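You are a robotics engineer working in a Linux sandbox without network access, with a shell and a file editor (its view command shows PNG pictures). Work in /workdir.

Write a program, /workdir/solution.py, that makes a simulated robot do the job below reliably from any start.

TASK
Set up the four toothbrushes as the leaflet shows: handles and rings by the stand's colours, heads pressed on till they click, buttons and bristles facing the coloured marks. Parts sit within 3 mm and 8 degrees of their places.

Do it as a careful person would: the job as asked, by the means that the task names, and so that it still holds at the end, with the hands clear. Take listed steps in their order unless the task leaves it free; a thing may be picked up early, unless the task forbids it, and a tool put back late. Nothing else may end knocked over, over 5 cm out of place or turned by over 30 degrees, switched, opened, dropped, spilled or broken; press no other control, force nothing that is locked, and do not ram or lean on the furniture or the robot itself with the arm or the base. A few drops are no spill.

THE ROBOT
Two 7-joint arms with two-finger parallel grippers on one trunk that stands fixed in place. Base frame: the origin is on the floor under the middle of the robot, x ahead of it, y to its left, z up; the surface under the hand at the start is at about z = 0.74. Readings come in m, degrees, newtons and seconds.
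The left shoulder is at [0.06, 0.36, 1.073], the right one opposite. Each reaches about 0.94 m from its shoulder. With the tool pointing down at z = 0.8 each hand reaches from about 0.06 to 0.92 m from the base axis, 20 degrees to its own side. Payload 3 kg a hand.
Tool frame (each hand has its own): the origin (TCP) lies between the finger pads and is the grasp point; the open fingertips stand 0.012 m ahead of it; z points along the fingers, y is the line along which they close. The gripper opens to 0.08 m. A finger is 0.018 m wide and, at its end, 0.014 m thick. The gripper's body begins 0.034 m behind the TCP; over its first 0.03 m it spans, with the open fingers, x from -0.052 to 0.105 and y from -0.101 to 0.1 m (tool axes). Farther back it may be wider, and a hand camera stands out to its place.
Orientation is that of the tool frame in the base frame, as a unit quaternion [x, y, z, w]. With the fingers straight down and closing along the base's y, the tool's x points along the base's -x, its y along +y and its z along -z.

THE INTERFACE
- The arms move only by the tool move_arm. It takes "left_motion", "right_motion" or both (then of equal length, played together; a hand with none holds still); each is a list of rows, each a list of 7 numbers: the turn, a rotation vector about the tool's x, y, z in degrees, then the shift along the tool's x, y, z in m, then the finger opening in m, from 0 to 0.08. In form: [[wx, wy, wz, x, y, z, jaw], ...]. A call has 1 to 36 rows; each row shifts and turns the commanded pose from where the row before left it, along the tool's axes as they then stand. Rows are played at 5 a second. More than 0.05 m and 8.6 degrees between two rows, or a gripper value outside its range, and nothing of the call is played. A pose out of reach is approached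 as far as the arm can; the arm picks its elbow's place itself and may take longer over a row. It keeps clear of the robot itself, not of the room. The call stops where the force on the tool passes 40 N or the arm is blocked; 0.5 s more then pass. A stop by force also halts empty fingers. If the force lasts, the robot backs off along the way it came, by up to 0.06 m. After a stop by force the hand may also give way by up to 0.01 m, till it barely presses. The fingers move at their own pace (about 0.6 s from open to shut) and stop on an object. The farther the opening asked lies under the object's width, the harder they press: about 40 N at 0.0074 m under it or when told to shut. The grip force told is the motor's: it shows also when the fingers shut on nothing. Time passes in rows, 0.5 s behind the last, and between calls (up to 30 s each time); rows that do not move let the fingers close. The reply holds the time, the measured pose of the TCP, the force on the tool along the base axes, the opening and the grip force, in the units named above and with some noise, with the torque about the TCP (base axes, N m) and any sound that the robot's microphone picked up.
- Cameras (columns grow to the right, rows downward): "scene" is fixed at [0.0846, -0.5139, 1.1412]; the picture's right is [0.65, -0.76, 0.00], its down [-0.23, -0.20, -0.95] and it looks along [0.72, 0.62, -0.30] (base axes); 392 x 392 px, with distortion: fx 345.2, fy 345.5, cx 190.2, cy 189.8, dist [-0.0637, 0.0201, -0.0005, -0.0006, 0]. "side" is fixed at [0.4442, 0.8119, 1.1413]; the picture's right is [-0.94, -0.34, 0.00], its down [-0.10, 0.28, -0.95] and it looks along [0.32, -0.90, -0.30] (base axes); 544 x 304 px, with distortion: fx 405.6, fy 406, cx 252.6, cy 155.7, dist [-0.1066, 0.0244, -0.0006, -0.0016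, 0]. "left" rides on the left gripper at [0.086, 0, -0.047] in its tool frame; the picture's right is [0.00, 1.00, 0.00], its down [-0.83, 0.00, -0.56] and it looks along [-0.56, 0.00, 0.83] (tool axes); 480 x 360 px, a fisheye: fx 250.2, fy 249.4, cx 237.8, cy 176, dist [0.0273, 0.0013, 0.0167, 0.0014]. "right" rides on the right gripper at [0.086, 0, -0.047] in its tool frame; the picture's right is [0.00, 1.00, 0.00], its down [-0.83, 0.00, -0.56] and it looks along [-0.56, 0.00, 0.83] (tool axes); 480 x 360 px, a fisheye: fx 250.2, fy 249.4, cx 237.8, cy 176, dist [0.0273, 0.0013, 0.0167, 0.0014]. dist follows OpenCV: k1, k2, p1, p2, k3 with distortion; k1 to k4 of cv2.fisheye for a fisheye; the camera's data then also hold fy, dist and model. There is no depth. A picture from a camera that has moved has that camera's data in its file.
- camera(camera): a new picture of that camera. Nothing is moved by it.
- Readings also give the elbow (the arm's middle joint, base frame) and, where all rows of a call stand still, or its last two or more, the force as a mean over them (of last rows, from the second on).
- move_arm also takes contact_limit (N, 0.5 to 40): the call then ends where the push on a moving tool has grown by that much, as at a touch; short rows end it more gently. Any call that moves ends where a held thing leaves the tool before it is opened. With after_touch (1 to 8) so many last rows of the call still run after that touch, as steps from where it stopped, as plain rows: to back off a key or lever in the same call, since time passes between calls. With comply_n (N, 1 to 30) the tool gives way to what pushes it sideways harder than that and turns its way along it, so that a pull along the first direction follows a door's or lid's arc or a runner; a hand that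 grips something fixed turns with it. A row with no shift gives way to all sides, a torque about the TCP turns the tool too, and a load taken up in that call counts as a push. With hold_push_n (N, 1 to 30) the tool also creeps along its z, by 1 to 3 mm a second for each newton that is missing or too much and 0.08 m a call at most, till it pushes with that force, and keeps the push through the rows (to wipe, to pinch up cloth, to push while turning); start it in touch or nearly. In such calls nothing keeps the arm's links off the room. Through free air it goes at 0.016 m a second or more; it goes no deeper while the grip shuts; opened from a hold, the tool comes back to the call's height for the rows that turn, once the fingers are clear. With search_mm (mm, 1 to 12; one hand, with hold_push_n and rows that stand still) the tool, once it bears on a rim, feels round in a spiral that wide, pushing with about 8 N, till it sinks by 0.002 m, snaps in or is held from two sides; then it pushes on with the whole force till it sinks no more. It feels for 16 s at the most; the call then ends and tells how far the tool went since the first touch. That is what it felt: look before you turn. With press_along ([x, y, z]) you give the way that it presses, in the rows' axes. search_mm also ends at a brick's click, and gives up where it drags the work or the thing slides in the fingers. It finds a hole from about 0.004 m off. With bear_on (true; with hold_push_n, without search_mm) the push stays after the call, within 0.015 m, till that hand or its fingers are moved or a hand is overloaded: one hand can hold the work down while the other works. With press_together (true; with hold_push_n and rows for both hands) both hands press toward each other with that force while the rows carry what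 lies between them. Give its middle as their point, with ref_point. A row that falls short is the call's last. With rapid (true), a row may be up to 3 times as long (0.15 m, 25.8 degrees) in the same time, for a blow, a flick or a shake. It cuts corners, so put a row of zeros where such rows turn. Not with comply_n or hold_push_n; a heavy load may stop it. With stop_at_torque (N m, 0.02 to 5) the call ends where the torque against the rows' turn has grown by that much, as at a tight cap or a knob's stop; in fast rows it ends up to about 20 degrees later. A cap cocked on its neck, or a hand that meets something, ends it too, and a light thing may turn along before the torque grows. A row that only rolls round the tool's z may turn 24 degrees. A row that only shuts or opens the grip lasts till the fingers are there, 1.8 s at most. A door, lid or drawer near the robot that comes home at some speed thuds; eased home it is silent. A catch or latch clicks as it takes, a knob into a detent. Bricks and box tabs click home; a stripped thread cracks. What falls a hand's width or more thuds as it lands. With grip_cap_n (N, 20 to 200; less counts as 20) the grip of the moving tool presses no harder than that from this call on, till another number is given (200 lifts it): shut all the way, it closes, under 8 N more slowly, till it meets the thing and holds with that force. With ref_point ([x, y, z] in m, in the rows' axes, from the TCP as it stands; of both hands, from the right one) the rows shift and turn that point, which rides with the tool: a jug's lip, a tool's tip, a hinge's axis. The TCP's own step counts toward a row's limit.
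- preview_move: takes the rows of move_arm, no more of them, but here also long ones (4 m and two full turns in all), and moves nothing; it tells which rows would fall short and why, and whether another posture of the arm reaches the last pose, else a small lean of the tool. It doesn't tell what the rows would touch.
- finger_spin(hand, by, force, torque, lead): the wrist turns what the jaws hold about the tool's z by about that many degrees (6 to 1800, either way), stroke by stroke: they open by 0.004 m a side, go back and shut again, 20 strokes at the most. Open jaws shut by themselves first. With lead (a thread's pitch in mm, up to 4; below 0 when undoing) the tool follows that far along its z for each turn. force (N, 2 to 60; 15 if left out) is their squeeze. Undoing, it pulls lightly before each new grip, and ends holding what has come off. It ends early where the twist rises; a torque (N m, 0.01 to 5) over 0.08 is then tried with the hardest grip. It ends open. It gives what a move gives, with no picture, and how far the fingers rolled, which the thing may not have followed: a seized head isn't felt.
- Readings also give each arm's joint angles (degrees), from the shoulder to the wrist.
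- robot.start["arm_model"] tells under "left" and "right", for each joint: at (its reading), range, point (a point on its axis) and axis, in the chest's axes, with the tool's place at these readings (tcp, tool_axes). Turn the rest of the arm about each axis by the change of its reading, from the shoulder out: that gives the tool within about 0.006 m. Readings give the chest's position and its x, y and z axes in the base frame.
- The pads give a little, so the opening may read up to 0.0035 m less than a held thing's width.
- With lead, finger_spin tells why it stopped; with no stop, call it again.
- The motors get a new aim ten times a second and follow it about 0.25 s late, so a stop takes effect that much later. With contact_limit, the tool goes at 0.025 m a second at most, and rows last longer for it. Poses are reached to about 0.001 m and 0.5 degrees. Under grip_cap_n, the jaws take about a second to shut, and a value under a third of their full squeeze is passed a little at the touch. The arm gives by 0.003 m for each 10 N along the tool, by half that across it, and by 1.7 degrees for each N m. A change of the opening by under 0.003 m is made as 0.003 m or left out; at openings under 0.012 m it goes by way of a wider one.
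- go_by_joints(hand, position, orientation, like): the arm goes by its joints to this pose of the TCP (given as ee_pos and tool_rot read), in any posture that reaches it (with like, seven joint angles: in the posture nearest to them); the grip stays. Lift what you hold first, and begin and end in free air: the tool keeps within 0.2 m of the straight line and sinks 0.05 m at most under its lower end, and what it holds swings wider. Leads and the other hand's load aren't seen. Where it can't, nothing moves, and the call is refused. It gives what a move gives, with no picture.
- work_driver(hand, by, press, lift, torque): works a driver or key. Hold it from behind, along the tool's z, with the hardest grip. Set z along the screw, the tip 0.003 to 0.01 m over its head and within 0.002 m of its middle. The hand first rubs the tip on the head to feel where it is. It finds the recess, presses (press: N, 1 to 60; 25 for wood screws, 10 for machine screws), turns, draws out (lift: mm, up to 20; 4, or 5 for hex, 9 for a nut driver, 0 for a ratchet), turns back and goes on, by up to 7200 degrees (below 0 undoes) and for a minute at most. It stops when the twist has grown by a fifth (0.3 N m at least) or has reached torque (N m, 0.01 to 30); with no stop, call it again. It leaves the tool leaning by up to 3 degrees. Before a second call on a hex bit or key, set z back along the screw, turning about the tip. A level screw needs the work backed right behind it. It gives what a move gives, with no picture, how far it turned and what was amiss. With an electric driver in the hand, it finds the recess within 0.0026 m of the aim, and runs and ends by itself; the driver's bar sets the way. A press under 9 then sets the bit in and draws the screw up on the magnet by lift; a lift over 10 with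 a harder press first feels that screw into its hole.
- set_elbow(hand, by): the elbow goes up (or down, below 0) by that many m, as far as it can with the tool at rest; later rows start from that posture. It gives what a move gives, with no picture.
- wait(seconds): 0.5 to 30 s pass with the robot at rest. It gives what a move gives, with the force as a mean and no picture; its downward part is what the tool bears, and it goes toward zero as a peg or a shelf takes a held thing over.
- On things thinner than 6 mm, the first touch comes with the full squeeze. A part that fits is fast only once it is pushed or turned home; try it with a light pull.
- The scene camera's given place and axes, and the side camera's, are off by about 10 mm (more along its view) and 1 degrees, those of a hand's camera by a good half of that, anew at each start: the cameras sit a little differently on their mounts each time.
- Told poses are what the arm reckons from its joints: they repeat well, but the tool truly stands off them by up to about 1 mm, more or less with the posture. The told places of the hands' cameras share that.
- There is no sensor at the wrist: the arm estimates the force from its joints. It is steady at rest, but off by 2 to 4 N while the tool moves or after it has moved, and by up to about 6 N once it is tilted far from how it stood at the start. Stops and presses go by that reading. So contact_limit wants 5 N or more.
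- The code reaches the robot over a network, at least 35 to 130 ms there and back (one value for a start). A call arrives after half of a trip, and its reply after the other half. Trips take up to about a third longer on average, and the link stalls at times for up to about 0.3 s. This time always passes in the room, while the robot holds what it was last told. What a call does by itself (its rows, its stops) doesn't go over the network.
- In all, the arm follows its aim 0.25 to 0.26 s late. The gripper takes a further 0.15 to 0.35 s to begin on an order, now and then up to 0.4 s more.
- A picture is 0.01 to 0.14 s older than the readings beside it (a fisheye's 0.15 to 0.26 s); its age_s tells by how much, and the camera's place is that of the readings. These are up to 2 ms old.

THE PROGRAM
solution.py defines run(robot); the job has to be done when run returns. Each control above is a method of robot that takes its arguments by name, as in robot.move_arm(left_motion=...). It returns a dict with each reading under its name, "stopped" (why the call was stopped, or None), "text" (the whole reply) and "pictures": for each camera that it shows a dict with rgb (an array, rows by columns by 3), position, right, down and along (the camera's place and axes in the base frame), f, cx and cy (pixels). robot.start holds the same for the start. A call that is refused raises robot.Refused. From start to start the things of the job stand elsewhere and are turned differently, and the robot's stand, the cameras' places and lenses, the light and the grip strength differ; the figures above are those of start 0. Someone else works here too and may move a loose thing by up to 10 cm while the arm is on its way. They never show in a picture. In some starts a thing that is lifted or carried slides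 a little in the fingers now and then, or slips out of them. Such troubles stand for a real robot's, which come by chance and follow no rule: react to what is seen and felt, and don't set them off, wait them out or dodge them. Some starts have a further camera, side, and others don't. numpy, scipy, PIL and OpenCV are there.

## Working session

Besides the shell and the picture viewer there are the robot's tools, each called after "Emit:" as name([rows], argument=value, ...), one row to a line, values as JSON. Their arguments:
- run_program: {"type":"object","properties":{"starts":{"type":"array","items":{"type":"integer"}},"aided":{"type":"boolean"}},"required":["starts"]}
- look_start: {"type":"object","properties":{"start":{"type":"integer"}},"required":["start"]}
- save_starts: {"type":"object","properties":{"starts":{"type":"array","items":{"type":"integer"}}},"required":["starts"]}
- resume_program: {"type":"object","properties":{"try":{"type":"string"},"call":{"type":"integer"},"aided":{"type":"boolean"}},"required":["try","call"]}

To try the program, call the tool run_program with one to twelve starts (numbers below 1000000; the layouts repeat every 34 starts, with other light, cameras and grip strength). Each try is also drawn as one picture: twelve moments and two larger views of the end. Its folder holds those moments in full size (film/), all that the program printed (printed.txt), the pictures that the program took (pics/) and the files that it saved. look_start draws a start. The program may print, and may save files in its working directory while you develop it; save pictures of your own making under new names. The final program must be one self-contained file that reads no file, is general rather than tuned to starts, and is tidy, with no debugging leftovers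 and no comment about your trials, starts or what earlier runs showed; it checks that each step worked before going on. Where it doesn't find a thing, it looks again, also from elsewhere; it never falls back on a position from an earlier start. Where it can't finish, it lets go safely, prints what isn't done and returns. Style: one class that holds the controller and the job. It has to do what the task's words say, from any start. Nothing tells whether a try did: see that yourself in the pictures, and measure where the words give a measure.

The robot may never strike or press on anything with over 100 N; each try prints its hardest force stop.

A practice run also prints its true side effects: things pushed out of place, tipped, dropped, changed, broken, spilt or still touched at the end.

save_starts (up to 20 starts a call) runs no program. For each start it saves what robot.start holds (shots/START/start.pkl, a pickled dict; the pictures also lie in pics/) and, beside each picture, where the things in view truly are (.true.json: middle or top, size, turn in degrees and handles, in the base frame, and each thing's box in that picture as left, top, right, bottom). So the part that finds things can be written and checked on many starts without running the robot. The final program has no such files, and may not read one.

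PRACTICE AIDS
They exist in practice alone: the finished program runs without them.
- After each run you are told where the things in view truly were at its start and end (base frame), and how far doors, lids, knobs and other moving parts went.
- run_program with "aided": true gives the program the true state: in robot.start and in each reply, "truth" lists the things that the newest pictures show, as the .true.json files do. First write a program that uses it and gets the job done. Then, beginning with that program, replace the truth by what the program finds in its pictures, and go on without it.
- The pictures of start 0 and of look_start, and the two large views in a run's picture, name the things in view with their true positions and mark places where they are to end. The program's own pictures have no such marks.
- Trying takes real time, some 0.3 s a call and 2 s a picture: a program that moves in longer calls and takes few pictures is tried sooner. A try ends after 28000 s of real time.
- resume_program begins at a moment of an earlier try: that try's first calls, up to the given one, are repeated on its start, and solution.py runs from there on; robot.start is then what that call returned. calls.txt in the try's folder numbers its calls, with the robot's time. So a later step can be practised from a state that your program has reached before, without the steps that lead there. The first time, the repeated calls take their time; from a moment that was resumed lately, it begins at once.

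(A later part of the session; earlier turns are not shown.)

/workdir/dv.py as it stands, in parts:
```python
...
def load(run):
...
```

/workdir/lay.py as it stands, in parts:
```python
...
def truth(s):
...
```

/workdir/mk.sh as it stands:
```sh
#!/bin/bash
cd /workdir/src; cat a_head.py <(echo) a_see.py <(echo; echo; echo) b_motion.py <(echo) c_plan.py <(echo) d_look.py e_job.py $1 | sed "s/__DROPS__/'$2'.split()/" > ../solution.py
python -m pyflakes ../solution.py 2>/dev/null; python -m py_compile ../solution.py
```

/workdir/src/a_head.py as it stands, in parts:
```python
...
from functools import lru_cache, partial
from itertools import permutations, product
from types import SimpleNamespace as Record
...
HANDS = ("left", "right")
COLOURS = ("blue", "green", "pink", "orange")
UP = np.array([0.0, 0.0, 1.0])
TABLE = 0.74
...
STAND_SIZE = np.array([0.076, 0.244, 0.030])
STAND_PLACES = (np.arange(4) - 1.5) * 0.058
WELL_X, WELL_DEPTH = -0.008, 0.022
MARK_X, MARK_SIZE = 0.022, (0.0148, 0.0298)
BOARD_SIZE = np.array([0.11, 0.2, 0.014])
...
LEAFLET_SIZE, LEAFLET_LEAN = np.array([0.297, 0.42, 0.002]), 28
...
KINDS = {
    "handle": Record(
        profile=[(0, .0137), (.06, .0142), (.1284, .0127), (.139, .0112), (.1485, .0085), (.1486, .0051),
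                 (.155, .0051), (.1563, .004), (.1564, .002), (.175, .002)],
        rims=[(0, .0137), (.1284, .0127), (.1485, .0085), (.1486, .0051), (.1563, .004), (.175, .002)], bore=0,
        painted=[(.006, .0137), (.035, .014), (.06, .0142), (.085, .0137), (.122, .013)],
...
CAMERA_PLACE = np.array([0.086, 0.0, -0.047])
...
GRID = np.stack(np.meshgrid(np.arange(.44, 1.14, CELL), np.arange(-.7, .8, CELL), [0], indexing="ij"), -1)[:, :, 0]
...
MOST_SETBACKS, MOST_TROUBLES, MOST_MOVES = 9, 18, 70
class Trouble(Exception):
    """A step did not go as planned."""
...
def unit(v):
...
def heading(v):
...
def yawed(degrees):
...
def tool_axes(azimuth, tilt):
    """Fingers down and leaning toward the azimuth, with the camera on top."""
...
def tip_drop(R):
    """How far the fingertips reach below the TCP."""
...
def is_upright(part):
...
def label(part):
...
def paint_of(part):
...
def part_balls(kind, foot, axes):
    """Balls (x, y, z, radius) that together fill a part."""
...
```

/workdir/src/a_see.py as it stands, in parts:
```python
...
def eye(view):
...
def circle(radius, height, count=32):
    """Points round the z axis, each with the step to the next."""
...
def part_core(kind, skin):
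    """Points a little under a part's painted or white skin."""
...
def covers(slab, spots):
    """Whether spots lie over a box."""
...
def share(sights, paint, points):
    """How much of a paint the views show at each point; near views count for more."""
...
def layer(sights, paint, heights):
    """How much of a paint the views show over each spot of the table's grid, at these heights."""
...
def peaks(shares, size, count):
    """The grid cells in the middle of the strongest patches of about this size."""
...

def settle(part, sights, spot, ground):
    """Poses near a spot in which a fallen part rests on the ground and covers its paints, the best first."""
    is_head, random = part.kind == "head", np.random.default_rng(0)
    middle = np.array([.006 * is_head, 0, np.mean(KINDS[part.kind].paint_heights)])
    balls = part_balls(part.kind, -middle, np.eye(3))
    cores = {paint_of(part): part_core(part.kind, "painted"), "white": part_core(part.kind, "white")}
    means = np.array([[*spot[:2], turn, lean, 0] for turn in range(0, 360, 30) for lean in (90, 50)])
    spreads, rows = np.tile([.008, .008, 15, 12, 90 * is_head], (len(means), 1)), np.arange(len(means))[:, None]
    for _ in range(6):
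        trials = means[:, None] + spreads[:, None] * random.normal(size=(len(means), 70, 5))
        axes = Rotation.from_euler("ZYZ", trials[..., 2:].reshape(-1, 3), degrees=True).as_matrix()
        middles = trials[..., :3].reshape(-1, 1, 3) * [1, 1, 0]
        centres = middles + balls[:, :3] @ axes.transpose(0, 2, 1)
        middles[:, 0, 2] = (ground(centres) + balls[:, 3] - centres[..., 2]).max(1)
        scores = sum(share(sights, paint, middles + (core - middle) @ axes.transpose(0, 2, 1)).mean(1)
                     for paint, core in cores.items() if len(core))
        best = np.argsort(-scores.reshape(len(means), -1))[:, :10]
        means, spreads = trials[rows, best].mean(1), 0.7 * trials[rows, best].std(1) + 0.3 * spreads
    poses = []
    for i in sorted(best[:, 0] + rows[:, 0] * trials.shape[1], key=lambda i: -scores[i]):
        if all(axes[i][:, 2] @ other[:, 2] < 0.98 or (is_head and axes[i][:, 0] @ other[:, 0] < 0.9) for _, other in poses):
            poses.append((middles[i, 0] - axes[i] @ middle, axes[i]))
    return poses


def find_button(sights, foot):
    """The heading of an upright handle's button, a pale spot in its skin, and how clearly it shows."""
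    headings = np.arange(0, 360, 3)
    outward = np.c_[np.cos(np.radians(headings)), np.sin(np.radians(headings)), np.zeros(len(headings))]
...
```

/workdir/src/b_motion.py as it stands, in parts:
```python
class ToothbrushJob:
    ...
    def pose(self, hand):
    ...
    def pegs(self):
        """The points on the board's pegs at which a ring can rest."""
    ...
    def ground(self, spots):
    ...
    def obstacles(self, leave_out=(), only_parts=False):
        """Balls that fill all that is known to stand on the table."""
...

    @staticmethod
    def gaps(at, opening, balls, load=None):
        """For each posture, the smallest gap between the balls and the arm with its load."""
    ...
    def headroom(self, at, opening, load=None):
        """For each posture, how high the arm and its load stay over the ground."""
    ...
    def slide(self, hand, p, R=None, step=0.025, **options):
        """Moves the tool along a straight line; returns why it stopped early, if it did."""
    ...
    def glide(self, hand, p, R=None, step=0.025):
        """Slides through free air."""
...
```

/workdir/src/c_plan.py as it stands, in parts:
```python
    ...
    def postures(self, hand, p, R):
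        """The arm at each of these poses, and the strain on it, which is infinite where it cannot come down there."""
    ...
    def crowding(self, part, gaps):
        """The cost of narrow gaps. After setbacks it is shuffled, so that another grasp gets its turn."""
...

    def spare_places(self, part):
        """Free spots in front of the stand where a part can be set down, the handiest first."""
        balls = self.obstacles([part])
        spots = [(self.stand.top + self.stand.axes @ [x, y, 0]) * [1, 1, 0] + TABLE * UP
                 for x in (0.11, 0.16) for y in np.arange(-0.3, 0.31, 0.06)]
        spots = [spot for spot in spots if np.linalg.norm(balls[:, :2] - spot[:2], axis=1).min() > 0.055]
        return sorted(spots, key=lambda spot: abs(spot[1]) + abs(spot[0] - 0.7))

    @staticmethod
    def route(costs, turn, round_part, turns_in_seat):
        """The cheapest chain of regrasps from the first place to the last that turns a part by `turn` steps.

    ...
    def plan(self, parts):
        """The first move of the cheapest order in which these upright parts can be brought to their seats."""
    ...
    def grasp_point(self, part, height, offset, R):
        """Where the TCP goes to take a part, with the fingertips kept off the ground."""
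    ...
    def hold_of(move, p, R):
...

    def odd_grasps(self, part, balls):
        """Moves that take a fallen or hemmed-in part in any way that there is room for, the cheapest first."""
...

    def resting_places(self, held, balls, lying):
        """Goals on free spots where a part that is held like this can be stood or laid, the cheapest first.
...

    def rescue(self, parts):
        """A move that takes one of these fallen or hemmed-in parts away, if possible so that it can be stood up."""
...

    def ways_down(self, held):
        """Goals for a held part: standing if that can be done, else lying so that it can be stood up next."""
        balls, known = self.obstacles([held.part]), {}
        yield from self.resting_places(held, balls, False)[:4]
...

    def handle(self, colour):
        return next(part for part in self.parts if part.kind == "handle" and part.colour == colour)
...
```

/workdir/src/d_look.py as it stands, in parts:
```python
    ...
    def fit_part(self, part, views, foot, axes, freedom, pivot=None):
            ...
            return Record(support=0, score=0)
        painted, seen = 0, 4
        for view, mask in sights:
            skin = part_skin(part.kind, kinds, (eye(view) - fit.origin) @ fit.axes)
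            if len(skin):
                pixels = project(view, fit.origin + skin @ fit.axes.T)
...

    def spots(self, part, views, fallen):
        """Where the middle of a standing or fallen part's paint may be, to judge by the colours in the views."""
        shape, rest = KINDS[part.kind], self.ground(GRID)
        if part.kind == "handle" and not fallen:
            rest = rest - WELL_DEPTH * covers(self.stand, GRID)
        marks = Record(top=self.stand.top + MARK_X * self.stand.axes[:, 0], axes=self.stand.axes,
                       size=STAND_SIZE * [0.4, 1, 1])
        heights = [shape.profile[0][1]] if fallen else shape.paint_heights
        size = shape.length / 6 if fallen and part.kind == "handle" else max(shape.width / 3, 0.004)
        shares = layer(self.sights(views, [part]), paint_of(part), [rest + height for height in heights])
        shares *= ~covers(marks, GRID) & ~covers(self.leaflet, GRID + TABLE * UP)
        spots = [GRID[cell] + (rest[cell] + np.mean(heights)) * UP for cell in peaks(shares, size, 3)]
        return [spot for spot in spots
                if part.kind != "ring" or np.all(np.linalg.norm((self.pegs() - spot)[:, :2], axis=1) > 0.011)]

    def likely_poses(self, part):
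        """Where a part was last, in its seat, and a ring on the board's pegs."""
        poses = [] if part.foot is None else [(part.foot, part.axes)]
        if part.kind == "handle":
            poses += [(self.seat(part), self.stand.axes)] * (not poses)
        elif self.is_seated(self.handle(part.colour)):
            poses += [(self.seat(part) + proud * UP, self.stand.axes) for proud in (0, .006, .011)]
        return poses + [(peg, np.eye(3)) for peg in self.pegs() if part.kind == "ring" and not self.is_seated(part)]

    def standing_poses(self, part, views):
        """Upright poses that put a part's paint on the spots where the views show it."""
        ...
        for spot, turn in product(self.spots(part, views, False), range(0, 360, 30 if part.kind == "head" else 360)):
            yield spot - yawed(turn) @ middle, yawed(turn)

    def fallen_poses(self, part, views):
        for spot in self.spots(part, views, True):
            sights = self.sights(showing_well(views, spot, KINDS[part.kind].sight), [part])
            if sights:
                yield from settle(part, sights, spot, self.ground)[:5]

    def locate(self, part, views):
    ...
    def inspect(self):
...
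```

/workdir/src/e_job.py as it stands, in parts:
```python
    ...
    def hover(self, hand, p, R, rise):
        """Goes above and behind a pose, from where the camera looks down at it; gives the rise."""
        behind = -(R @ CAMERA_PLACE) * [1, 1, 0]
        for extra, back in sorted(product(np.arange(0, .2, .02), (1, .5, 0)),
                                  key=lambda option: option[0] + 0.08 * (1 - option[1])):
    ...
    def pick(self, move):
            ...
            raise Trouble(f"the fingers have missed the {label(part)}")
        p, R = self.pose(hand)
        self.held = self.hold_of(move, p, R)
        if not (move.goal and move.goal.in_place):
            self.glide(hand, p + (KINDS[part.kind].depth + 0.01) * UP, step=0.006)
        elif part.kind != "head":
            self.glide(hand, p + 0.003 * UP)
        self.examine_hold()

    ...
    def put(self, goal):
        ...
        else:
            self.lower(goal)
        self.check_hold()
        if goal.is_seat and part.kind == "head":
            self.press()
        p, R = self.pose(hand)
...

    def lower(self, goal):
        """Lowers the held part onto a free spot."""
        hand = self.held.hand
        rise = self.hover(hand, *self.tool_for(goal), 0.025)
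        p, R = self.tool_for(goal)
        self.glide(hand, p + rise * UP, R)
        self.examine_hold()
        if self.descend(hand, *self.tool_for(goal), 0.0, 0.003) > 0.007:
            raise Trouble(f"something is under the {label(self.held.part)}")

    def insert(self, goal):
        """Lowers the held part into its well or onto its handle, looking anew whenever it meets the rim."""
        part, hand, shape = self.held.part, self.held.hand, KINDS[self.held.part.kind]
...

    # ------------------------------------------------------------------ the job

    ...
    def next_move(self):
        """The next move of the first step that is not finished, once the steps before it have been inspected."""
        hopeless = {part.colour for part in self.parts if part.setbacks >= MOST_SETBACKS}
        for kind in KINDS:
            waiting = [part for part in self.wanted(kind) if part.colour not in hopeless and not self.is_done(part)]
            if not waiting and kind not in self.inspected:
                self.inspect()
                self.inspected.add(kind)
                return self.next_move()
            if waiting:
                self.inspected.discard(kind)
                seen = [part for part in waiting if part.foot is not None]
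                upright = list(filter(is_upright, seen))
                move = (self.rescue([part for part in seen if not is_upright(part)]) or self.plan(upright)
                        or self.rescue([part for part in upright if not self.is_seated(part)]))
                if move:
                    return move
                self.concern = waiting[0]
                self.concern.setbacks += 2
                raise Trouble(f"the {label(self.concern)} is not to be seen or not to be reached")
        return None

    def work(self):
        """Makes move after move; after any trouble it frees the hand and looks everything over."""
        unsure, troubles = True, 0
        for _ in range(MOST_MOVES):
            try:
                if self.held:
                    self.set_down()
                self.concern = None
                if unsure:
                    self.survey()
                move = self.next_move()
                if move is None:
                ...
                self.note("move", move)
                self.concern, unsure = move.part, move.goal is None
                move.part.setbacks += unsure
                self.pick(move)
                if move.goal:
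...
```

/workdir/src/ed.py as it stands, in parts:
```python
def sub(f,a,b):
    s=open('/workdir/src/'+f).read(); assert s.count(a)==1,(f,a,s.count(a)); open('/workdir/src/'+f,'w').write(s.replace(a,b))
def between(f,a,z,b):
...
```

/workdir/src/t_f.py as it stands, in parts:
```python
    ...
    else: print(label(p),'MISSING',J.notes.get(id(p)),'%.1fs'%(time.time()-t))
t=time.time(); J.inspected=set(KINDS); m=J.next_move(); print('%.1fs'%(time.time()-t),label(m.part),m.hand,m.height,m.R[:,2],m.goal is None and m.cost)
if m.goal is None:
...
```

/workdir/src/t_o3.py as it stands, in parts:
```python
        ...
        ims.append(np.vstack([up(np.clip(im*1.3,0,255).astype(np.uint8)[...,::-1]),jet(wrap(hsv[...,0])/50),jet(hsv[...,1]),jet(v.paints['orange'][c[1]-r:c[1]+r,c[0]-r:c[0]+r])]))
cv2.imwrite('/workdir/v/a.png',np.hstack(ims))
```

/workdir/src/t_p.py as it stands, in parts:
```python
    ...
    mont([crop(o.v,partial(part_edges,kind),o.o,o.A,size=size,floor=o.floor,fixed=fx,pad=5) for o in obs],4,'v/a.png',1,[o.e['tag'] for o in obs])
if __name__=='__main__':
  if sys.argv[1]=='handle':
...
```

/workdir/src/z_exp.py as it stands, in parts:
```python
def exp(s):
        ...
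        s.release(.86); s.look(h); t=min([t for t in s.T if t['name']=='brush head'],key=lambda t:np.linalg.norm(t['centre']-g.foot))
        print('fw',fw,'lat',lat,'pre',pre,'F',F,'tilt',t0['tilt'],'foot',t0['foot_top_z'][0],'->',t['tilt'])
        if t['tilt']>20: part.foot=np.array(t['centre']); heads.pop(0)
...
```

```bash
cd /workdir/src; cat > /tmp/e6.py <<'E'
import sys; sys.path.insert(0,'/workdir/src')
from ed import *
# settle
between('a_see.py','def settle(','def find_button(','''def settle(part, sights, spot, ground):
    """Poses near a spot of its paints in which a fallen part rests on the ground and covers them, the best first."""
    is_head, random = part.kind == "head", np.random.default_rng(0)
    middle = KINDS[part.kind].length / 2 * UP
    balls = part_balls(part.kind, -middle, np.eye(3))
    cores = {paint_of(part): part_core(part.kind, "painted"), "white": part_core(part.kind, "white")}
    anchors = [np.mean(core[:, 2]) for core in cores.values() if len(core)][:1 + is_head]
    means = np.array([[*(spot + yawed(turn)[:, 0] * (middle[2] - anchor) * np.sin(np.radians(lean)))[:2], turn, lean, 0]
                      for turn, lean, anchor in product(range(0, 360, 30), (90, 50), anchors)])
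    spreads, rows = np.tile([.008, .008, 15, 12, 120 * is_head], (len(means), 1)), np.arange(len(means))[:, None]
    for _ in range(6):
        trials = means[:, None] + spreads[:, None] * random.normal(size=(len(means), 70, 5))
        axes = Rotation.from_euler("ZYZ", trials[..., 2:].reshape(-1, 3), degrees=True).as_matrix()
        middles = trials[..., :3].reshape(-1, 1, 3) * [1, 1, 0]
        centres = middles + balls[:, :3] @ axes.transpose(0, 2, 1)
        middles[:, 0, 2] = (ground(centres) + balls[:, 3] - centres[..., 2]).max(1)
        scores = sum(share(sights, paint, middles + (core - middle) @ axes.transpose(0, 2, 1)).mean(1)
                     for paint, core in cores.items() if len(core))
        best = np.argsort(-scores.reshape(len(means), -1))[:, :10]
        means, spreads = trials[rows, best].mean(1), 0.7 * trials[rows, best].std(1) + 0.3 * spreads
    poses = []
    for i in sorted(best[:, 0] + rows[:, 0] * trials.shape[1], key=lambda i: -scores[i]):
        if all(axes[i][:, 2] @ other[:, 2] < 0.98 for _, other in poses):
            poses.append((middles[i, 0] - axes[i] @ middle, axes[i]))
    return poses


''')
sub('d_look.py','''                yield from settle(part, sights, spot, self.ground)[:5]
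''','''                poses = settle(part, sights, spot, self.ground)
                yield from poses[:4]
                if part.kind == "head":
                    yield from ((foot, axes @ yawed(roll)) for foot, axes in poses[:2] for roll in range(60, 360, 60))
''')
sub('d_look.py','''        painted, seen = 0, 4
''','''        painted, seen = 0, 4
        if part.kind == "head" and not is_upright(fit):
            painted += 3 * share(sights, "white", fit.origin + part_core("head", "white") @ fit.axes.T).mean()
''')
between('d_look.py','    def spots(self','    def likely_poses(','''    def spots(self, part, views, fallen):
        """Where the middle of a standing or fallen part's paint may be, to judge by the colours in the views."""
        shape, sights, rest = KINDS[part.kind], self.sights(views, [part]), self.ground(GRID)
        if part.kind == "handle" and not fallen:
            rest = rest - WELL_DEPTH * covers(self.stand, GRID)
        heights = [shape.profile[0][1]] if fallen else shape.paint_heights
        size = shape.length / 7 if fallen and part.kind != "ring" else max(shape.width / 3, 0.004)
        shares = layer(sights, paint_of(part), [rest + height for height in heights])
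        if part.kind == "head" and fallen:
            margin = Record(top=self.stand.top, axes=self.stand.axes, size=STAND_SIZE + 0.01)
            shares += layer(sights, "white", [rest + heights[0]]) * ~covers(margin, GRID)
        cells = peaks(shares * ~covers(self.leaflet, GRID + TABLE * UP), size, 4)
        spots = [GRID[cell] + (rest[cell] + np.mean(heights)) * UP for cell in cells]
        return [spot for spot in spots
                if part.kind != "ring" or np.all(np.linalg.norm((self.pegs() - spot)[:, :2], axis=1) > 0.011)]

''')
between('d_look.py','    def likely_poses(','    def standing_poses(','''    def likely_poses(self, part):
        """Where a part was last and where it belongs; for a ring also the board's pegs."""
        poses, handle = [] if part.foot is None else [(part.foot, part.axes)], self.handle(part.colour)
        if part.kind == "handle":
            return poses or [(self.seat(part), self.stand.axes)]
        if handle.foot is not None and is_upright(handle):
            poses += [(self.seat(part) + proud * UP, self.stand.axes) for proud in (0, .006, .011)]
        return poses + [(peg, np.eye(3)) for peg in self.pegs() if part.kind == "ring" and not self.is_seated(part)]

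''')
sub('d_look.py','''            yield spot - yawed(turn) @ middle, yawed(turn)
''','''            yield spot - yawed(turn) @ middle, yawed(turn)
        for offset in (-.013, -.006, .006, .013) if part.kind == "ring" else ():
            y = STAND_PLACES[self.stand.colours.index(part.colour)] + offset
            yield self.stand.top + self.stand.axes @ [MARK_X, y, 0], np.eye(3)
''')
# planning
between('c_plan.py','    def spare_places(','    @staticmethod\n    def route','''    def spare_places(self, part):
        """Free spots in front of and beside the stand where a part can be set down, the handiest first."""
        balls = self.obstacles([part])
        spots = [(self.stand.top + self.stand.axes @ [x, y, 0]) * [1, 1, 0] + TABLE * UP
                 for x in (0.04, 0.1, 0.15) for y in np.arange(-0.42, 0.43, 0.06)]
        spots = [spot for spot in spots if np.linalg.norm(balls[:, :2] - spot[:2], axis=1).min() > 0.055]
        if self.stranded and self.stranded.foot is not None:
            spots = [spot for spot in spots if np.linalg.norm(spot - self.stranded.foot) > 0.18]
        return sorted(spots, key=lambda spot: abs(spot[1]) + abs(spot[0] - 0.7))[:10]

''')
between('c_plan.py','    def odd_grasps(','    def resting_places(','''    def odd_grasps(self, part, balls, movable=()):
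        """Moves that take a fallen or hemmed-in part in any way that there is room for, the cheapest first.

        Each lists the movable parts that are in its way.
        """
        shape, upright, along = KINDS[part.kind], is_upright(part), part.axes[:, 2]
        skews = (0, -25, 25, -50, 50) if part.kind == "head" else (0,)
        turns = np.arange(0, 360, 15) if upright else np.add.outer((0, 180), skews).ravel()
        shifts = (0, -.005, .005) if part.kind == "ring" else (0,)
        tilts = (-35, -20, 0, 20, 35, 45, 50, 65)
        height, turn, tilt, shift = np.transpose(list(product(shape.holds, turns, tilts, shifts)))
        R = tool_axes(heading(along) + turn, tilt)
        offset = shift[:, None] * np.cross(UP, R[:, :, 1])
        p = self.grasp_point(part, height, offset, R)
        skew = np.arcsin(np.abs(R[:, :, 1] @ along))
        radius = np.interp(height - 0.009, *np.transpose(shape.profile))
        opening = 2 * radius / np.cos(skew) + 0.022 * np.tan(skew) + 0.012
        bite = part.foot[2] + height * along[2] - p[:, 2] + tip_drop(R)
        swung = part.foot + height[:, None] * (along - unit(along - R[:, :, 1] * (R[:, :, 1] @ along)[:, None]))
        swing_gap = (np.linalg.norm(swung[:, None] - balls[:, :3], axis=2) - balls[:, 3]).min(1)
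        balls = np.r_[balls, part_balls(part.kind, part.foot, part.axes)]
        balls = balls[np.linalg.norm(balls[:, :2] - part.foot[:2], axis=1) < 0.45]
        moves = []
        for hand in HANDS:
            at, cost = self.postures(hand, p, R)
            hits = np.array([self.gaps(at, opening, part_balls(other.kind, other.foot, other.axes)) < 0.005
                             for other in movable], bool).reshape(-1, len(p))
            cost += self.crowding(part, self.gaps(at, opening, balls)) + 3 * skew + 100 * np.abs(shift) + 8 * hits.sum(0)
            cost += 10 * np.abs(height - (0.75 if upright else 0.4) * shape.length)
            free = (np.isfinite(cost) & (bite > 0.0025) & ((skew < 0.2) | (swing_gap > 0.005))
                    & (self.headroom(at, opening) > 0.0005))
            moves += [Record(part=part, hand=hand, height=height[i], offset=offset[i], p=p[i], R=R[i], goal=None,
                             opening=opening[i], cost=cost[i], hindrances=list(compress(movable, hits[:, i])))
                      for i in np.flatnonzero(free)]
        return sorted(moves, key=lambda move: move.cost)

''')
between('c_plan.py','    def rescue(','    def ways_down(','''    def rescue(self, part):
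        """A move that takes a fallen or hemmed-in part away, if possible so that it can be stood up."""
        balls = self.obstacles([part, *self.riders(part)])
        moves = self.odd_grasps(part, balls)
        return self.righting(moves, balls, {}) or next(iter(moves), None)

    def clearing(self, part):
        """A move that takes away one of the fewest things that keep the hands from a part."""
        movable = [other for other in self.parts if other is not part and other.foot is not None
                   and (other.kind == "handle" or not self.is_seated(other))
                   and all(rider.kind == "ring" for rider in self.riders(other))]
        balls = self.obstacles([part, *movable, *chain(*map(self.riders, movable))])
        for move in self.odd_grasps(part, balls, movable)[:6]:
            aside = next(filter(None, map(self.rescue, move.hindrances)), None)
            if aside:
                self.stranded = part
                return aside
        return None

''')
sub('c_plan.py','''    def handle(self, colour):''','''    def riders(self, part):
        """The parts that go along with this one when it is lifted."""
        return [other for other in self.brush(part) if part.kind == "handle" and other is not part]

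    def handle(self, colour):''')
sub('c_plan.py','''        balls, known = self.obstacles([held.part]), {}''','''        balls, known = self.obstacles([held.part]), {}''')
sub('a_head.py','from itertools import permutations, product','from itertools import chain, compress, permutations, product')
sub('b_motion.py','''        self.concern = None
''','''        self.concern = None
        self.stranded = None
''')
# job
sub('e_job.py','''        behind = -(R @ CAMERA_PLACE) * [1, 1, 0]
''','''        behind = -(R @ CAMERA_PLACE) * [1, 1, 0] * (R[2, 0] > 0.1)
''')
sub('e_job.py','''        p, R = self.pose(hand)
        self.held = self.hold_of(move, p, R)
''','''        p, R = self.pose(hand)
        self.held = self.hold_of(move, p, R)
        for rider in self.riders(part):
            rider.foot = None
        if part is self.stranded:
            self.stranded = None
''')
between('e_job.py','    def lower(','    def insert(','''    def lower(self, goal):
        """Lowers the held part onto a free spot; tells whether it got there."""
        hand = self.held.hand
        rise = self.hover(hand, *self.tool_for(goal), 0.03)
        for _ in range(2):
            p, R = self.tool_for(goal)
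            self.glide(hand, p + rise * UP, R)
            with suppress(Unseen):
                self.examine_hold()
        return self.descend(hand, *self.tool_for(goal), 0.0, 0.003) < 0.007

''')
sub('e_job.py','''        else:
            self.lower(goal)
        self.check_hold()
''','''        elif not self.lower(goal):
            raise Trouble(f"something is under the {label(part)}")
        self.check_hold()
''')
between('e_job.py','''            try:
                p, R = self.tool_for(goal)
                self.glide(hand, p + self.hover''','''    # ------------------------------------------------------------------ the job''','''            with suppress(NoWay):
                self.note("set down", part, goal)
                self.lower(goal)
                break
        else:
            self.slide(hand, np.r_[self.pose(hand)[0][:2], TABLE], step=0.005, contact_limit=7)
        self.check_hold()
        p, R = self.pose(hand)
        part.foot, part.axes = p + R @ held.foot, R @ held.axes
        self.note("let go", part)
        self.release(self.top_of(part) + 0.035)

''')
between('e_job.py','''        hopeless = {part.colour''','''    def work(''','''        hopeless = {part.colour for part in self.parts if part.setbacks >= MOST_SETBACKS}
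        if self.stranded and self.stranded.foot is not None and self.stranded.colour not in hopeless:
            move = self.rescue(self.stranded) or self.clearing(self.stranded)
            if move:
                return move
        self.stranded = None
        for kind in KINDS:
            waiting = [part for part in self.wanted(kind) if part.colour not in hopeless and not self.is_done(part)]
            if not waiting and kind not in self.inspected:
                self.inspect()
                self.inspected.add(kind)
                return self.next_move()
            if waiting:
                self.inspected.discard(kind)
                move = next(filter(None, self.options([part for part in waiting if part.foot is not None])), None)
                if move:
                    return move
                self.concern = waiting[0]
                self.concern.setbacks += 2
                raise Trouble(f"the {label(self.concern)} is not to be seen or not to be reached")
        return None

    def options(self, parts):
        """Moves that get on with these parts, in the order of preference; None stands for one that cannot be made."""
        loose = [part for part in parts if not self.is_seated(part)]
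        yield from map(self.rescue, [part for part in loose if not is_upright(part)])
        yield self.plan(list(filter(is_upright, parts)))
        yield from map(self.rescue, filter(is_upright, loose))
        yield from map(self.clearing, loose)

''')
sub('e_job.py','''                self.concern, unsure = move.part, move.goal is None
                move.part.setbacks += unsure
''','''                self.concern, unsure = move.part, move.goal is None or bool(self.riders(move.part))
                move.part.setbacks += move.goal is None
''')
E
python /tmp/e6.py; sed -i 's/^V=\[/J.stranded=None\nV=[/' t_f.py; sed -i 's/m.goal is None and m.cost)/m.goal is None and m.cost,J.stranded and label(J.stranded))/' t_f.py
timeout 250 python t_f.py 017_start213 'range(120,133)' | tail -7; timeout 250 python t_f.py 017_start214 'range(70,80)' | tail -9;
```

```text
head for the pink handle [2.2 0.9 0.3] [0. 0. 1.] ['0.81(0.62)/0.00'] 0.3s
head for the blue handle [-0.3  1.3  3.6] [-0.95  0.29  0.14] ['0.00(0.00)/0.00', '0.00(0.00)/0.00', '0.88(0.32)/0.80'] 3.1s
head for the orange handle [2.4 0.  0.3] [0. 0. 1.] ['0.80(0.58)/0.00'] 0.3s
2.7s head for the blue handle left 0.035 [ 0.3272 -0.0996 -0.9397] 1.517085577338619 None
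0.1s namespace(foot=array([ 0.6276, -0.0097,  0.74  ]), axes=array([[ 0.4246, -0.9054, -0.    ],
       [ 0.9054,  0.4246, -0.    ],
       [-0.    , -0.    ,  1.    ]]), is_seat=False, in_place=False, cost=2.7789571272355156)
blue ring [-0.7  0.5  0.1] [0. 0. 1.] ['0.72(0.64)/0.50'] 0.1s
green ring [ 0.2  0.4 -0.7] [0. 0. 1.] ['0.72(0.53)/0.50'] 0.1s
pink ring [-0.4 -0.2  0. ] [0. 0. 1.] ['0.00(0.00)/0.00', '0.74(0.91)/0.00'] 0.3s
orange ring [-0.8  0.3  0. ] [0. 0. 1.] ['0.79(0.96)/0.08'] 0.3s
head for the orange handle [1.2 1.  0.3] [0. 0. 1.] ['0.88(0.75)/0.00'] 0.2s
head for the pink handle [1.8 0.8 0.3] [0. 0. 1.] ['0.86(0.51)/0.00'] 0.2s
head for the green handle [1.2 1.5 0.3] [0. 0. 1.] ['0.78(0.45)/0.00'] 0.2s
head for the blue handle [1.7 0.1 0.3] [0. 0. 1.] ['0.76(0.55)/0.00'] 0.3s
1.3s orange ring right 0.011 [ 0.433  0.25  -0.866] False None
```

```bash
cd /workdir/src; cat > t_mc.py <<'E'
from tj import *
def world(J,T):
    heads=[]
    for t in T:
        n=t['name']; c=np.array(t['centre']); A=yawed(t['yaw']-90)
        if 'stand' in n: J.stand=Record(top=np.r_[c[:2],.77],axes=A,size=STAND_SIZE,colours=list(COLOURS))
        elif 'board' in n: J.board=Record(top=np.r_[c[:2],.754],axes=A,size=BOARD_SIZE)
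        elif 'leaf' in n:
            B=yawed(t['yaw']+90); J.leaflet=Record(top=np.r_[c[:2],.871]-B[:,0]*.023,axes=B@Rotation.from_euler('y',-62,degrees=True).as_matrix(),size=LEAFLET_SIZE)
        else:
            k='handle' if 'handle' in n else 'ring' if 'ring' in n else 'head'
            f=np.r_[c[:2],t['foot_top_z'][0]]-(A[:,0]*.0023 if k=='head' else 0)
            if k=='head': heads.append((f,A))
            else: p=next(p for p in J.parts if p.kind==k and p.colour==n.split()[0]); p.foot,p.axes=f,A
    for p,(f,A) in zip(J.parts[8:],sorted(heads,key=lambda h:-h[0][1])): p.foot,p.axes=f,A
def seat(J,p): p.foot,p.axes,p.clicked=J.seat(p),J.stand.axes,p.kind=='head'
def play(J,until,out):
    J.inspect=lambda:None
    for it in range(30):
        if until(): return True
        try: m=J.next_move()
        except Trouble: return False
        if m is None: return True
        p=m.part; riders=J.riders(p)
        if p is J.stranded: J.stranded=None
        if m.goal: g=m.goal; out.append(p.colour[0]+p.kind[:2]+('>' if g.is_seat else '~')); p.foot,p.axes=g.foot,g.axes; p.clicked=g.is_seat and p.kind=='head'
        else:
            p.setbacks+=1; g=next(J.ways_down(J.hold_of(m,m.p,m.R)),None)
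            if g is None: out.append('NOWAYDOWN'); return False
            p.foot,p.axes=g.foot.copy(),g.axes
            if p.kind=='ring' and abs(p.axes[2,2])>.5: p.foot[2]=TABLE; p.axes=np.eye(3)
            out.append(p.colour[0]+p.kind[:2]+('^' if is_upright(p) else '_')+'%.0f'%m.cost)
        for r in riders: r.foot=J.seat(r)
    return False
if __name__=='__main__':
  kind=sys.argv[1]; rng=np.random.default_rng(int(sys.argv[3])); ok=0; n=0
  for s in eval(sys.argv[2]):
    J=Off(); world(J,truth(s)); out=[]; t0=time.time()
    if kind=='none':
        r=play(J,lambda:False,out); print(s,r,len(out),' '.join(o for o in out if '>' not in o),'%.0fs'%(time.time()-t0),flush=True); continue
    k=list(KINDS).index(kind); order=[J.parts[4*k+i] for i in rng.permutation(4)]; i=rng.integers(4); p=order[i]
    for q in J.parts[:4*k]+order[:i]: seat(J,q)
    f=max(0,rng.uniform(-1,1)); c0=p.foot+f*(J.seat(p)-p.foot); L=KINDS[kind].length; balls=J.obstacles([p])
    while True:
        c=c0+rng.normal(size=3)*[1,1,0]*{'handle':.06,'ring':.025,'head':.035}[kind]
        A=np.eye(3) if kind=='ring' else Rotation.from_euler('ZYZ',[rng.uniform(0,360),90,rng.choice([90,-90])],degrees=True).as_matrix()
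        c[2]=J.ground(c)+(.004 if kind=='ring' else KINDS[kind].profile[0][1]+.0005); b=part_balls(kind,c-A[:,2]*L/2,A)
        hi=balls[balls[:,2]+balls[:,3]>c[2]]
        if (np.linalg.norm(b[:,None,:3]-hi[:,:3],axis=2)-b[:,3:]-hi[:,3]).min()>-.001 and J.ground(b[:,:3]).max()<=J.ground(c) and not covers(J.leaflet,c): break
    p.foot,p.axes=c-A[:,2]*L/2,A
    r=play(J,lambda:J.is_done(p),out); ok+=r; n+=1
    print(s,'ok ' if r else 'FAIL',p.colour[0],((c-J.stand.top)@J.stand.axes).round(3),'hd %.0f'%heading(A[:,2]),' '.join(out),'%.0fs'%(time.time()-t0),flush=True)
  print(ok,n)
E
(timeout 560 python t_mc.py ring 'range(34)' 0 > /tmp/r.txt 2>&1 &) ; timeout 560 python t_mc.py head 'range(34)' 0 > /tmp/h.txt 2>&1; cat /tmp/r.txt /tmp/h.txt
```

```text
0 ok  b [ 0.096  0.316 -0.012] hd 0 ori> gri> bri> 2s
1 ok  o [0.027 0.109 0.004] hd 0 gri> ori> 2s
2 ok  o [ 0.05   0.11  -0.026] hd 0 oha^1 ori^2 oha~ oha> ori> 5s
3 ok  p [ 0.025  0.254 -0.012] hd 0 bri> gri> ori> pri> 3s
4 ok  b [ 0.188  0.217 -0.012] hd 0 bhe^1 ghe^2 bri^2 bri> 7s
5 ok  g [-0.008 -0.     0.004] hd 0 ori> bri> bha^1 gha^1 pha^1 gri^3 bha> bha> gha> pha~ pha> gri> 12s
6 ok  o [ 0.053  0.261 -0.012] hd 0 gri> bhe^2 ori^2 ori> 4s
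7 ok  p [0.019 0.119 0.004] hd 0 gri> ori> bri> oha^1 pri^3 oha> pri> 7s
8 ok  o [ 0.104  0.312 -0.012] hd 0 pri> gri> bri> ghe^2 phe^2 ori^2 ori> 8s
9 ok  b [ 0.016  0.163 -0.026] hd 0 pri> ori> bri^1 bri> 4s
10 ok  b [ 0.045  0.281 -0.012] hd 0 ghe^2 bri^3 bri> 3s
11 ok  g [ 0.06   0.099 -0.026] hd 0 pri> gri^1 gri> 2s
12 ok  p [-0.03   0.082  0.004] hd 0 gri> ori> bri> pha^1 pha^1 pha^1 pha^1 pha^1 pha^1 pha^1 pha^1 pha^2 bhe> ohe> ghe> 22s
13 ok  p [ 0.134  0.383 -0.012] hd 0 pri> 1s
14 ok  p [ 0.022  0.166 -0.026] hd 0 gri> pri> 2s
15 ok  p [-0.003  0.462 -0.026] hd 0 pri^1 pri> 1s
16 ok  b [0.02  0.105 0.004] hd 0 gri> pri> ori> bri^3 bri> 4s
17 ok  p [-0.026  0.33  -0.012] hd 0 ori> bri> gri> pri^3 pri> 4s
18 ok  o [ 0.029  0.149 -0.026] hd 0 gri> pri> bri> oha^1 bhe^2 ori^2 oha> ori> 12s
19 ok  p [ 0.029  0.287 -0.026] hd 0 gri> bri> pri^1 pri> 3s
20 ok  p [ 0.066  0.346 -0.012] hd 0 pri> 1s
21 ok  o [ 0.156  0.275 -0.012] hd 0 ori> 1s
22 ok  p [0.013 0.018 0.004] hd 0 pri> 1s
0 ok  b [ 0.028  0.224 -0.009] hd -97 bhe_2 bhe^3 bhe> 4s
1 ok  p [ 0.174  0.328 -0.009] hd 63 phe_5 phe^3 ohe> phe> 4s
2 ok  o [ 0.07   0.277 -0.009] hd 175 ohe_1 ohe^2 phe> ohe> 3s
3 ok  o [ 0.005  0.262 -0.009] hd 122 ohe_4 ohe^1 ohe> 3s
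4 FAIL b [0.036 0.029 0.007] hd 86 ohe> phe> 2s
5 ok  g [-0.007  0.265 -0.009] hd 83 bhe> ghe_4 ghe^1 phe> ghe> 5s
6 ok  o [ 0.002  0.468 -0.023] hd -26 ohe^5 phe> ohe> 2s
7 ok  b [ 0.096  0.048 -0.023] hd -18 bhe_1 bhe^3 bhe> 3s
8 FAIL p [ 0.081  0.347 -0.009] hd -104 bhe> ghe> 2s
9 ok  p [ 0.045  0.127 -0.023] hd -28 phe_2 phe^3 ghe> bhe> phe> 5s
10 ok  p [0.011 0.059 0.007] hd -175 phe^3 phe> 1s
11 ok  b [ 0.073  0.275 -0.009] hd 81 ghe> bhe_2 bhe^3 bhe> 4s
12 ok  b [ 0.104  0.201 -0.009] hd 149 bhe_4 bhe^1 bhe> 4s
13 ok  o [ 0.014  0.178 -0.023] hd 131 ohe_1 ohe^1 phe> ohe> 4s
14 FAIL o [ 0.037  0.297 -0.023] hd 114 phe> 1s
15 ok  o [-0.022  0.301 -0.009] hd -152 bhe> ohe_5 ohe^1 phe> ohe> 4s
16 ok  g [-0.068  0.346 -0.023] hd 68 ghe_1 ghe^3 ohe> ghe> 3s
17 ok  o [-0.068  0.312 -0.009] hd 166 ghe> bhe> phe> ohe_2 ohe^3 ohe> 5s
18 ok  g [ 0.078  0.195 -0.009] hd -31 ghe_4 ghe^3 ghe> 3s
19 ok  g [-0.019  0.317 -0.023] hd 152 ghe^3 bhe> ohe> ghe> 2s
20 FAIL b [-0.079  0.062 -0.023] hd 41  0s
21 ok  o [ 0.031  0.233 -0.023] hd -7 ohe_2 ohe^1 phe> ohe> 3s
22 FAIL g [-0.056 -0.03  -0.023] hd -84 phe> bhe> 2s
23 ok  p [ 0.1    0.263 -0.009] hd -155 phe_5 phe^4 bhe> phe> 5s
24 ok  g [ 0.147  0.06  -0.023] hd 158 ghe^1 ohe> ghe> 3s
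25 ok  p [ 0.035  0.376 -0.009] hd -36 phe_2 phe^1 ohe> phe> 5s
26 FAIL b [ 0.073  0.257 -0.009] hd -20 ghe> ohe> phe> 3s
27 ok  p [ 0.088  0.256 -0.009] hd -102 phe_2 phe^3 phe> 3s
28 ok  p [ 0.041  0.306 -0.023] hd 172 phe_1 phe^3 phe> 4s
29 ok  o [-0.05   0.363 -0.023] hd 163 ohe^1 bhe> ohe> 2s
30 ok  p [ 0.007  0.201 -0.009] hd 127 phe_5 phe^1 ghe> bhe> phe> 5s
31 ok  g [ 0.152  0.262 -0.009] hd -64 ghe_4 ghe^3 ghe> 3s
32 ok  p [ 0.085  0.17  -0.023] hd -111 phe^5 phe> 2s
33 ok  p [ 0.105  0.072 -0.023] hd -153 phe^5 bhe> phe> 4s
28 34
```

```bash
cd /workdir/src; pkill -f t_mc.py; python - <<'E'
s=open('t_mc.py').read()
s=s.replace("    while True:\n        c=c0+rng.normal(size=3)*[1,1,0]*","    for tries in range(10000):\n        c=c0+(1+tries/300)*rng.normal(size=3)*[1,1,0]*")
s=s.replace("    J=Off(); world(J,truth(s)); out=[]; t0=time.time()\n","    J=Off(); world(J,truth(s)); out=[]; t0=time.time(); rng=np.random.default_rng(s+100*int(sys.argv[3]))\n")
s=s.replace("    print(s,'ok ' if r else","    if not r: pickle.dump((J.stand,J.board,J.leaflet,J.parts,[q is p for q in J.parts].index(True)),open(f'/tmp/f_{kind}{s}.pkl','wb'))\n    if not r or len(out)>9: print(s,'ok ' if r else")
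s=s.replace("        try: m=J.next_move()","        if max(p.setbacks for p in J.parts)>6: return False\n        try: m=J.next_move()")
open('t_mc.py','w').write(s)
E
cat > t_mv.py <<'E'
from tj import *
ims=[]
for f in sorted(glob.glob(f'/tmp/f_{sys.argv[1]}*.pkl'))[:12]:
    J=Off(); J.stand,J.board,J.leaflet,J.parts,i=pickle.load(open(f,'rb')); p=J.parts[i]; im=np.full((330,330,3),40,np.uint8)
    c=p.foot+p.axes[:,2]*KINDS[p.kind].length/2
    def d(B,col):
        for b in B[np.argsort(B[:,2])]: cv2.circle(im,(int(165-(b[1]-c[1])*1100),int(165-(b[0]-c[0])*1100)),int(b[3]*1100),[int(np.clip(x*(0.5+(b[2]-.72)*12),0,255)) for x in col],-1)
    d(J.obstacles([p]),(150,150,150)); d(part_balls(p.kind,p.foot,p.axes),(0,0,255)); cv2.putText(im,f[7:-4]+str(c.round(2)),(4,14),0,.45,(0,255,255)); ims.append(im)
while len(ims)%4: ims.append(im*0)
cv2.imwrite('/workdir/v/a.png',np.vstack([np.hstack(ims[i:i+4]) for i in range(0,len(ims),4)]))
E
rm -f /tmp/f_*; (timeout 500 python t_mc.py ring 'range(34)' 0 > /tmp/r.txt 2>&1 &) ; timeout 500 python t_mc.py head 'range(34)' 0 > /tmp/h.txt 2>&1; sleep 45; cat /tmp/r.txt /tmp/h.txt; python t_mv.py ''
```

```text
34 34
1 FAIL b [-0.012 -0.066  0.007] hd -166 ohe> ghe> phe> 3s
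7 FAIL o [ 0.064  0.187 -0.023] hd 100  1s
9 FAIL b [-0.028  0.163 -0.023] hd -50 phe> ghe> 3s
10 FAIL p [-0.     0.116  0.007] hd -24 bhe> NOWAYDOWN 2s
20 FAIL p [ 0.054  0.261 -0.009] hd 97  1s
24 FAIL g [ 0.052  0.207 -0.009] hd -45 ohe> bhe> 2s
33 FAIL p [-0.005  0.118  0.007] hd -24 ohe> 1s
27 34
```

View /workdir/v/a.png

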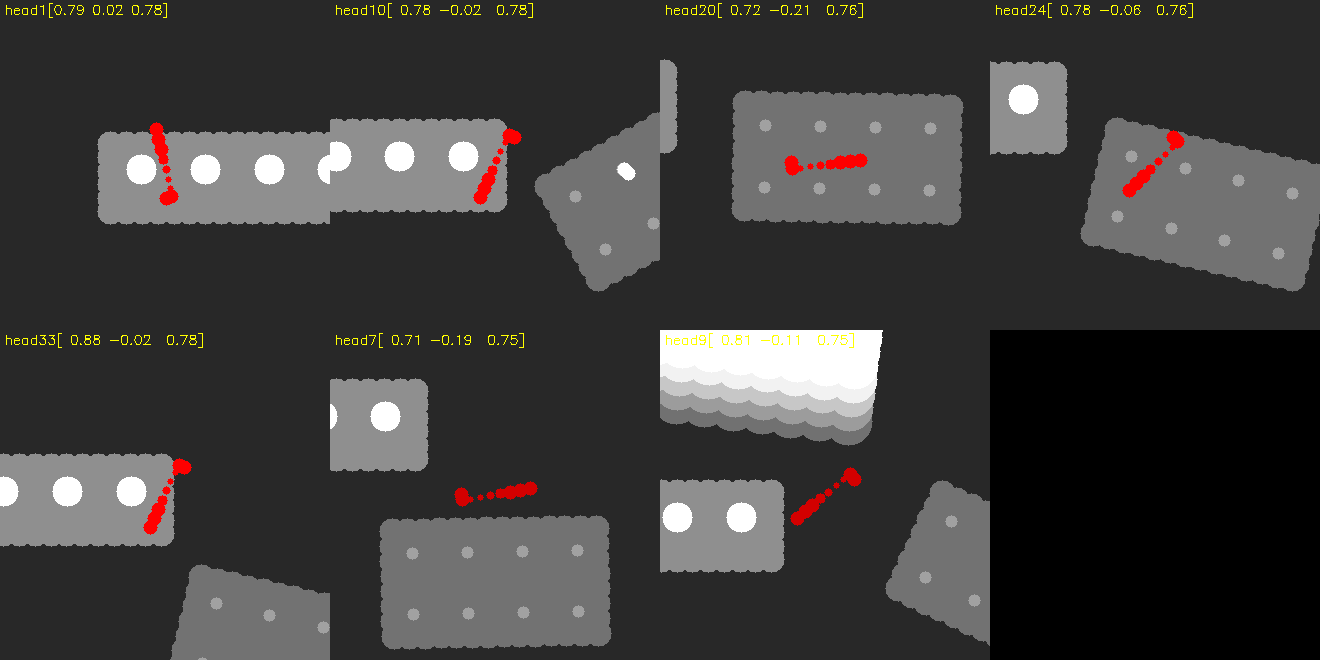

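```bash
cd /workdir && ls && wc -l src/*.py && cat mk.sh && ls runs | tail -20
```

```text
__pycache__
base.py
big.py
dv.py
ev.sh
geo.py
kin.py
lay.py
m0.pkl
mk.sh
mont.py
old
pics
pr.sh
runs
shots
solution.py
src
start0
t4.py
t_cal.py
tr.sh
v
   171 src/a_head.py
   428 src/a_see.py
   240 src/b_motion.py
   270 src/c_plan.py
   311 src/d_look.py
   275 src/e_job.py
     6 src/ed.py
     8 src/t_a.py
     6 src/t_b.py
     9 src/t_c.py
    29 src/t_col.py
    25 src/t_f.py
    10 src/t_g.py
    45 src/t_h.py
    13 src/t_hh.py
    12 src/t_k.py
    17 src/t_l.py
    20 src/t_l2.py
    55 src/t_mc.py
    10 src/t_mv.py
     7 src/t_o.py
    19 src/t_o2.py
    13 src/t_o3.py
    62 src/t_p.py
    26 src/t_plan.py
     4 src/t_s.py
    19 src/t_y.py
    28 src/tj.py
    42 src/tl.py
    10 src/tl2.py
    79 src/z_aided.py
    69 src/z_dev.py
    18 src/z_exp.py
    21 src/z_survey.py
  2377 total
#!/bin/bash
cd /workdir/src; cat a_head.py <(echo) a_see.py <(echo; echo; echo) b_motion.py <(echo) c_plan.py <(echo) d_look.py e_job.py $1 | sed "s/__DROPS__/'$2'.split()/" > ../solution.py
python -m pyflakes ../solution.py 2>/dev/null; python -m py_compile ../solution.py
013_start8
013_start9
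014_start204
014_start205
015_start205
015_start206
015_start207
015_start208
015_start209
015_start210
015_start211
015_start212
016_start207
016_start208
016_start211
017_start213
017_start214
017_start215
017_start216
018_start213
```

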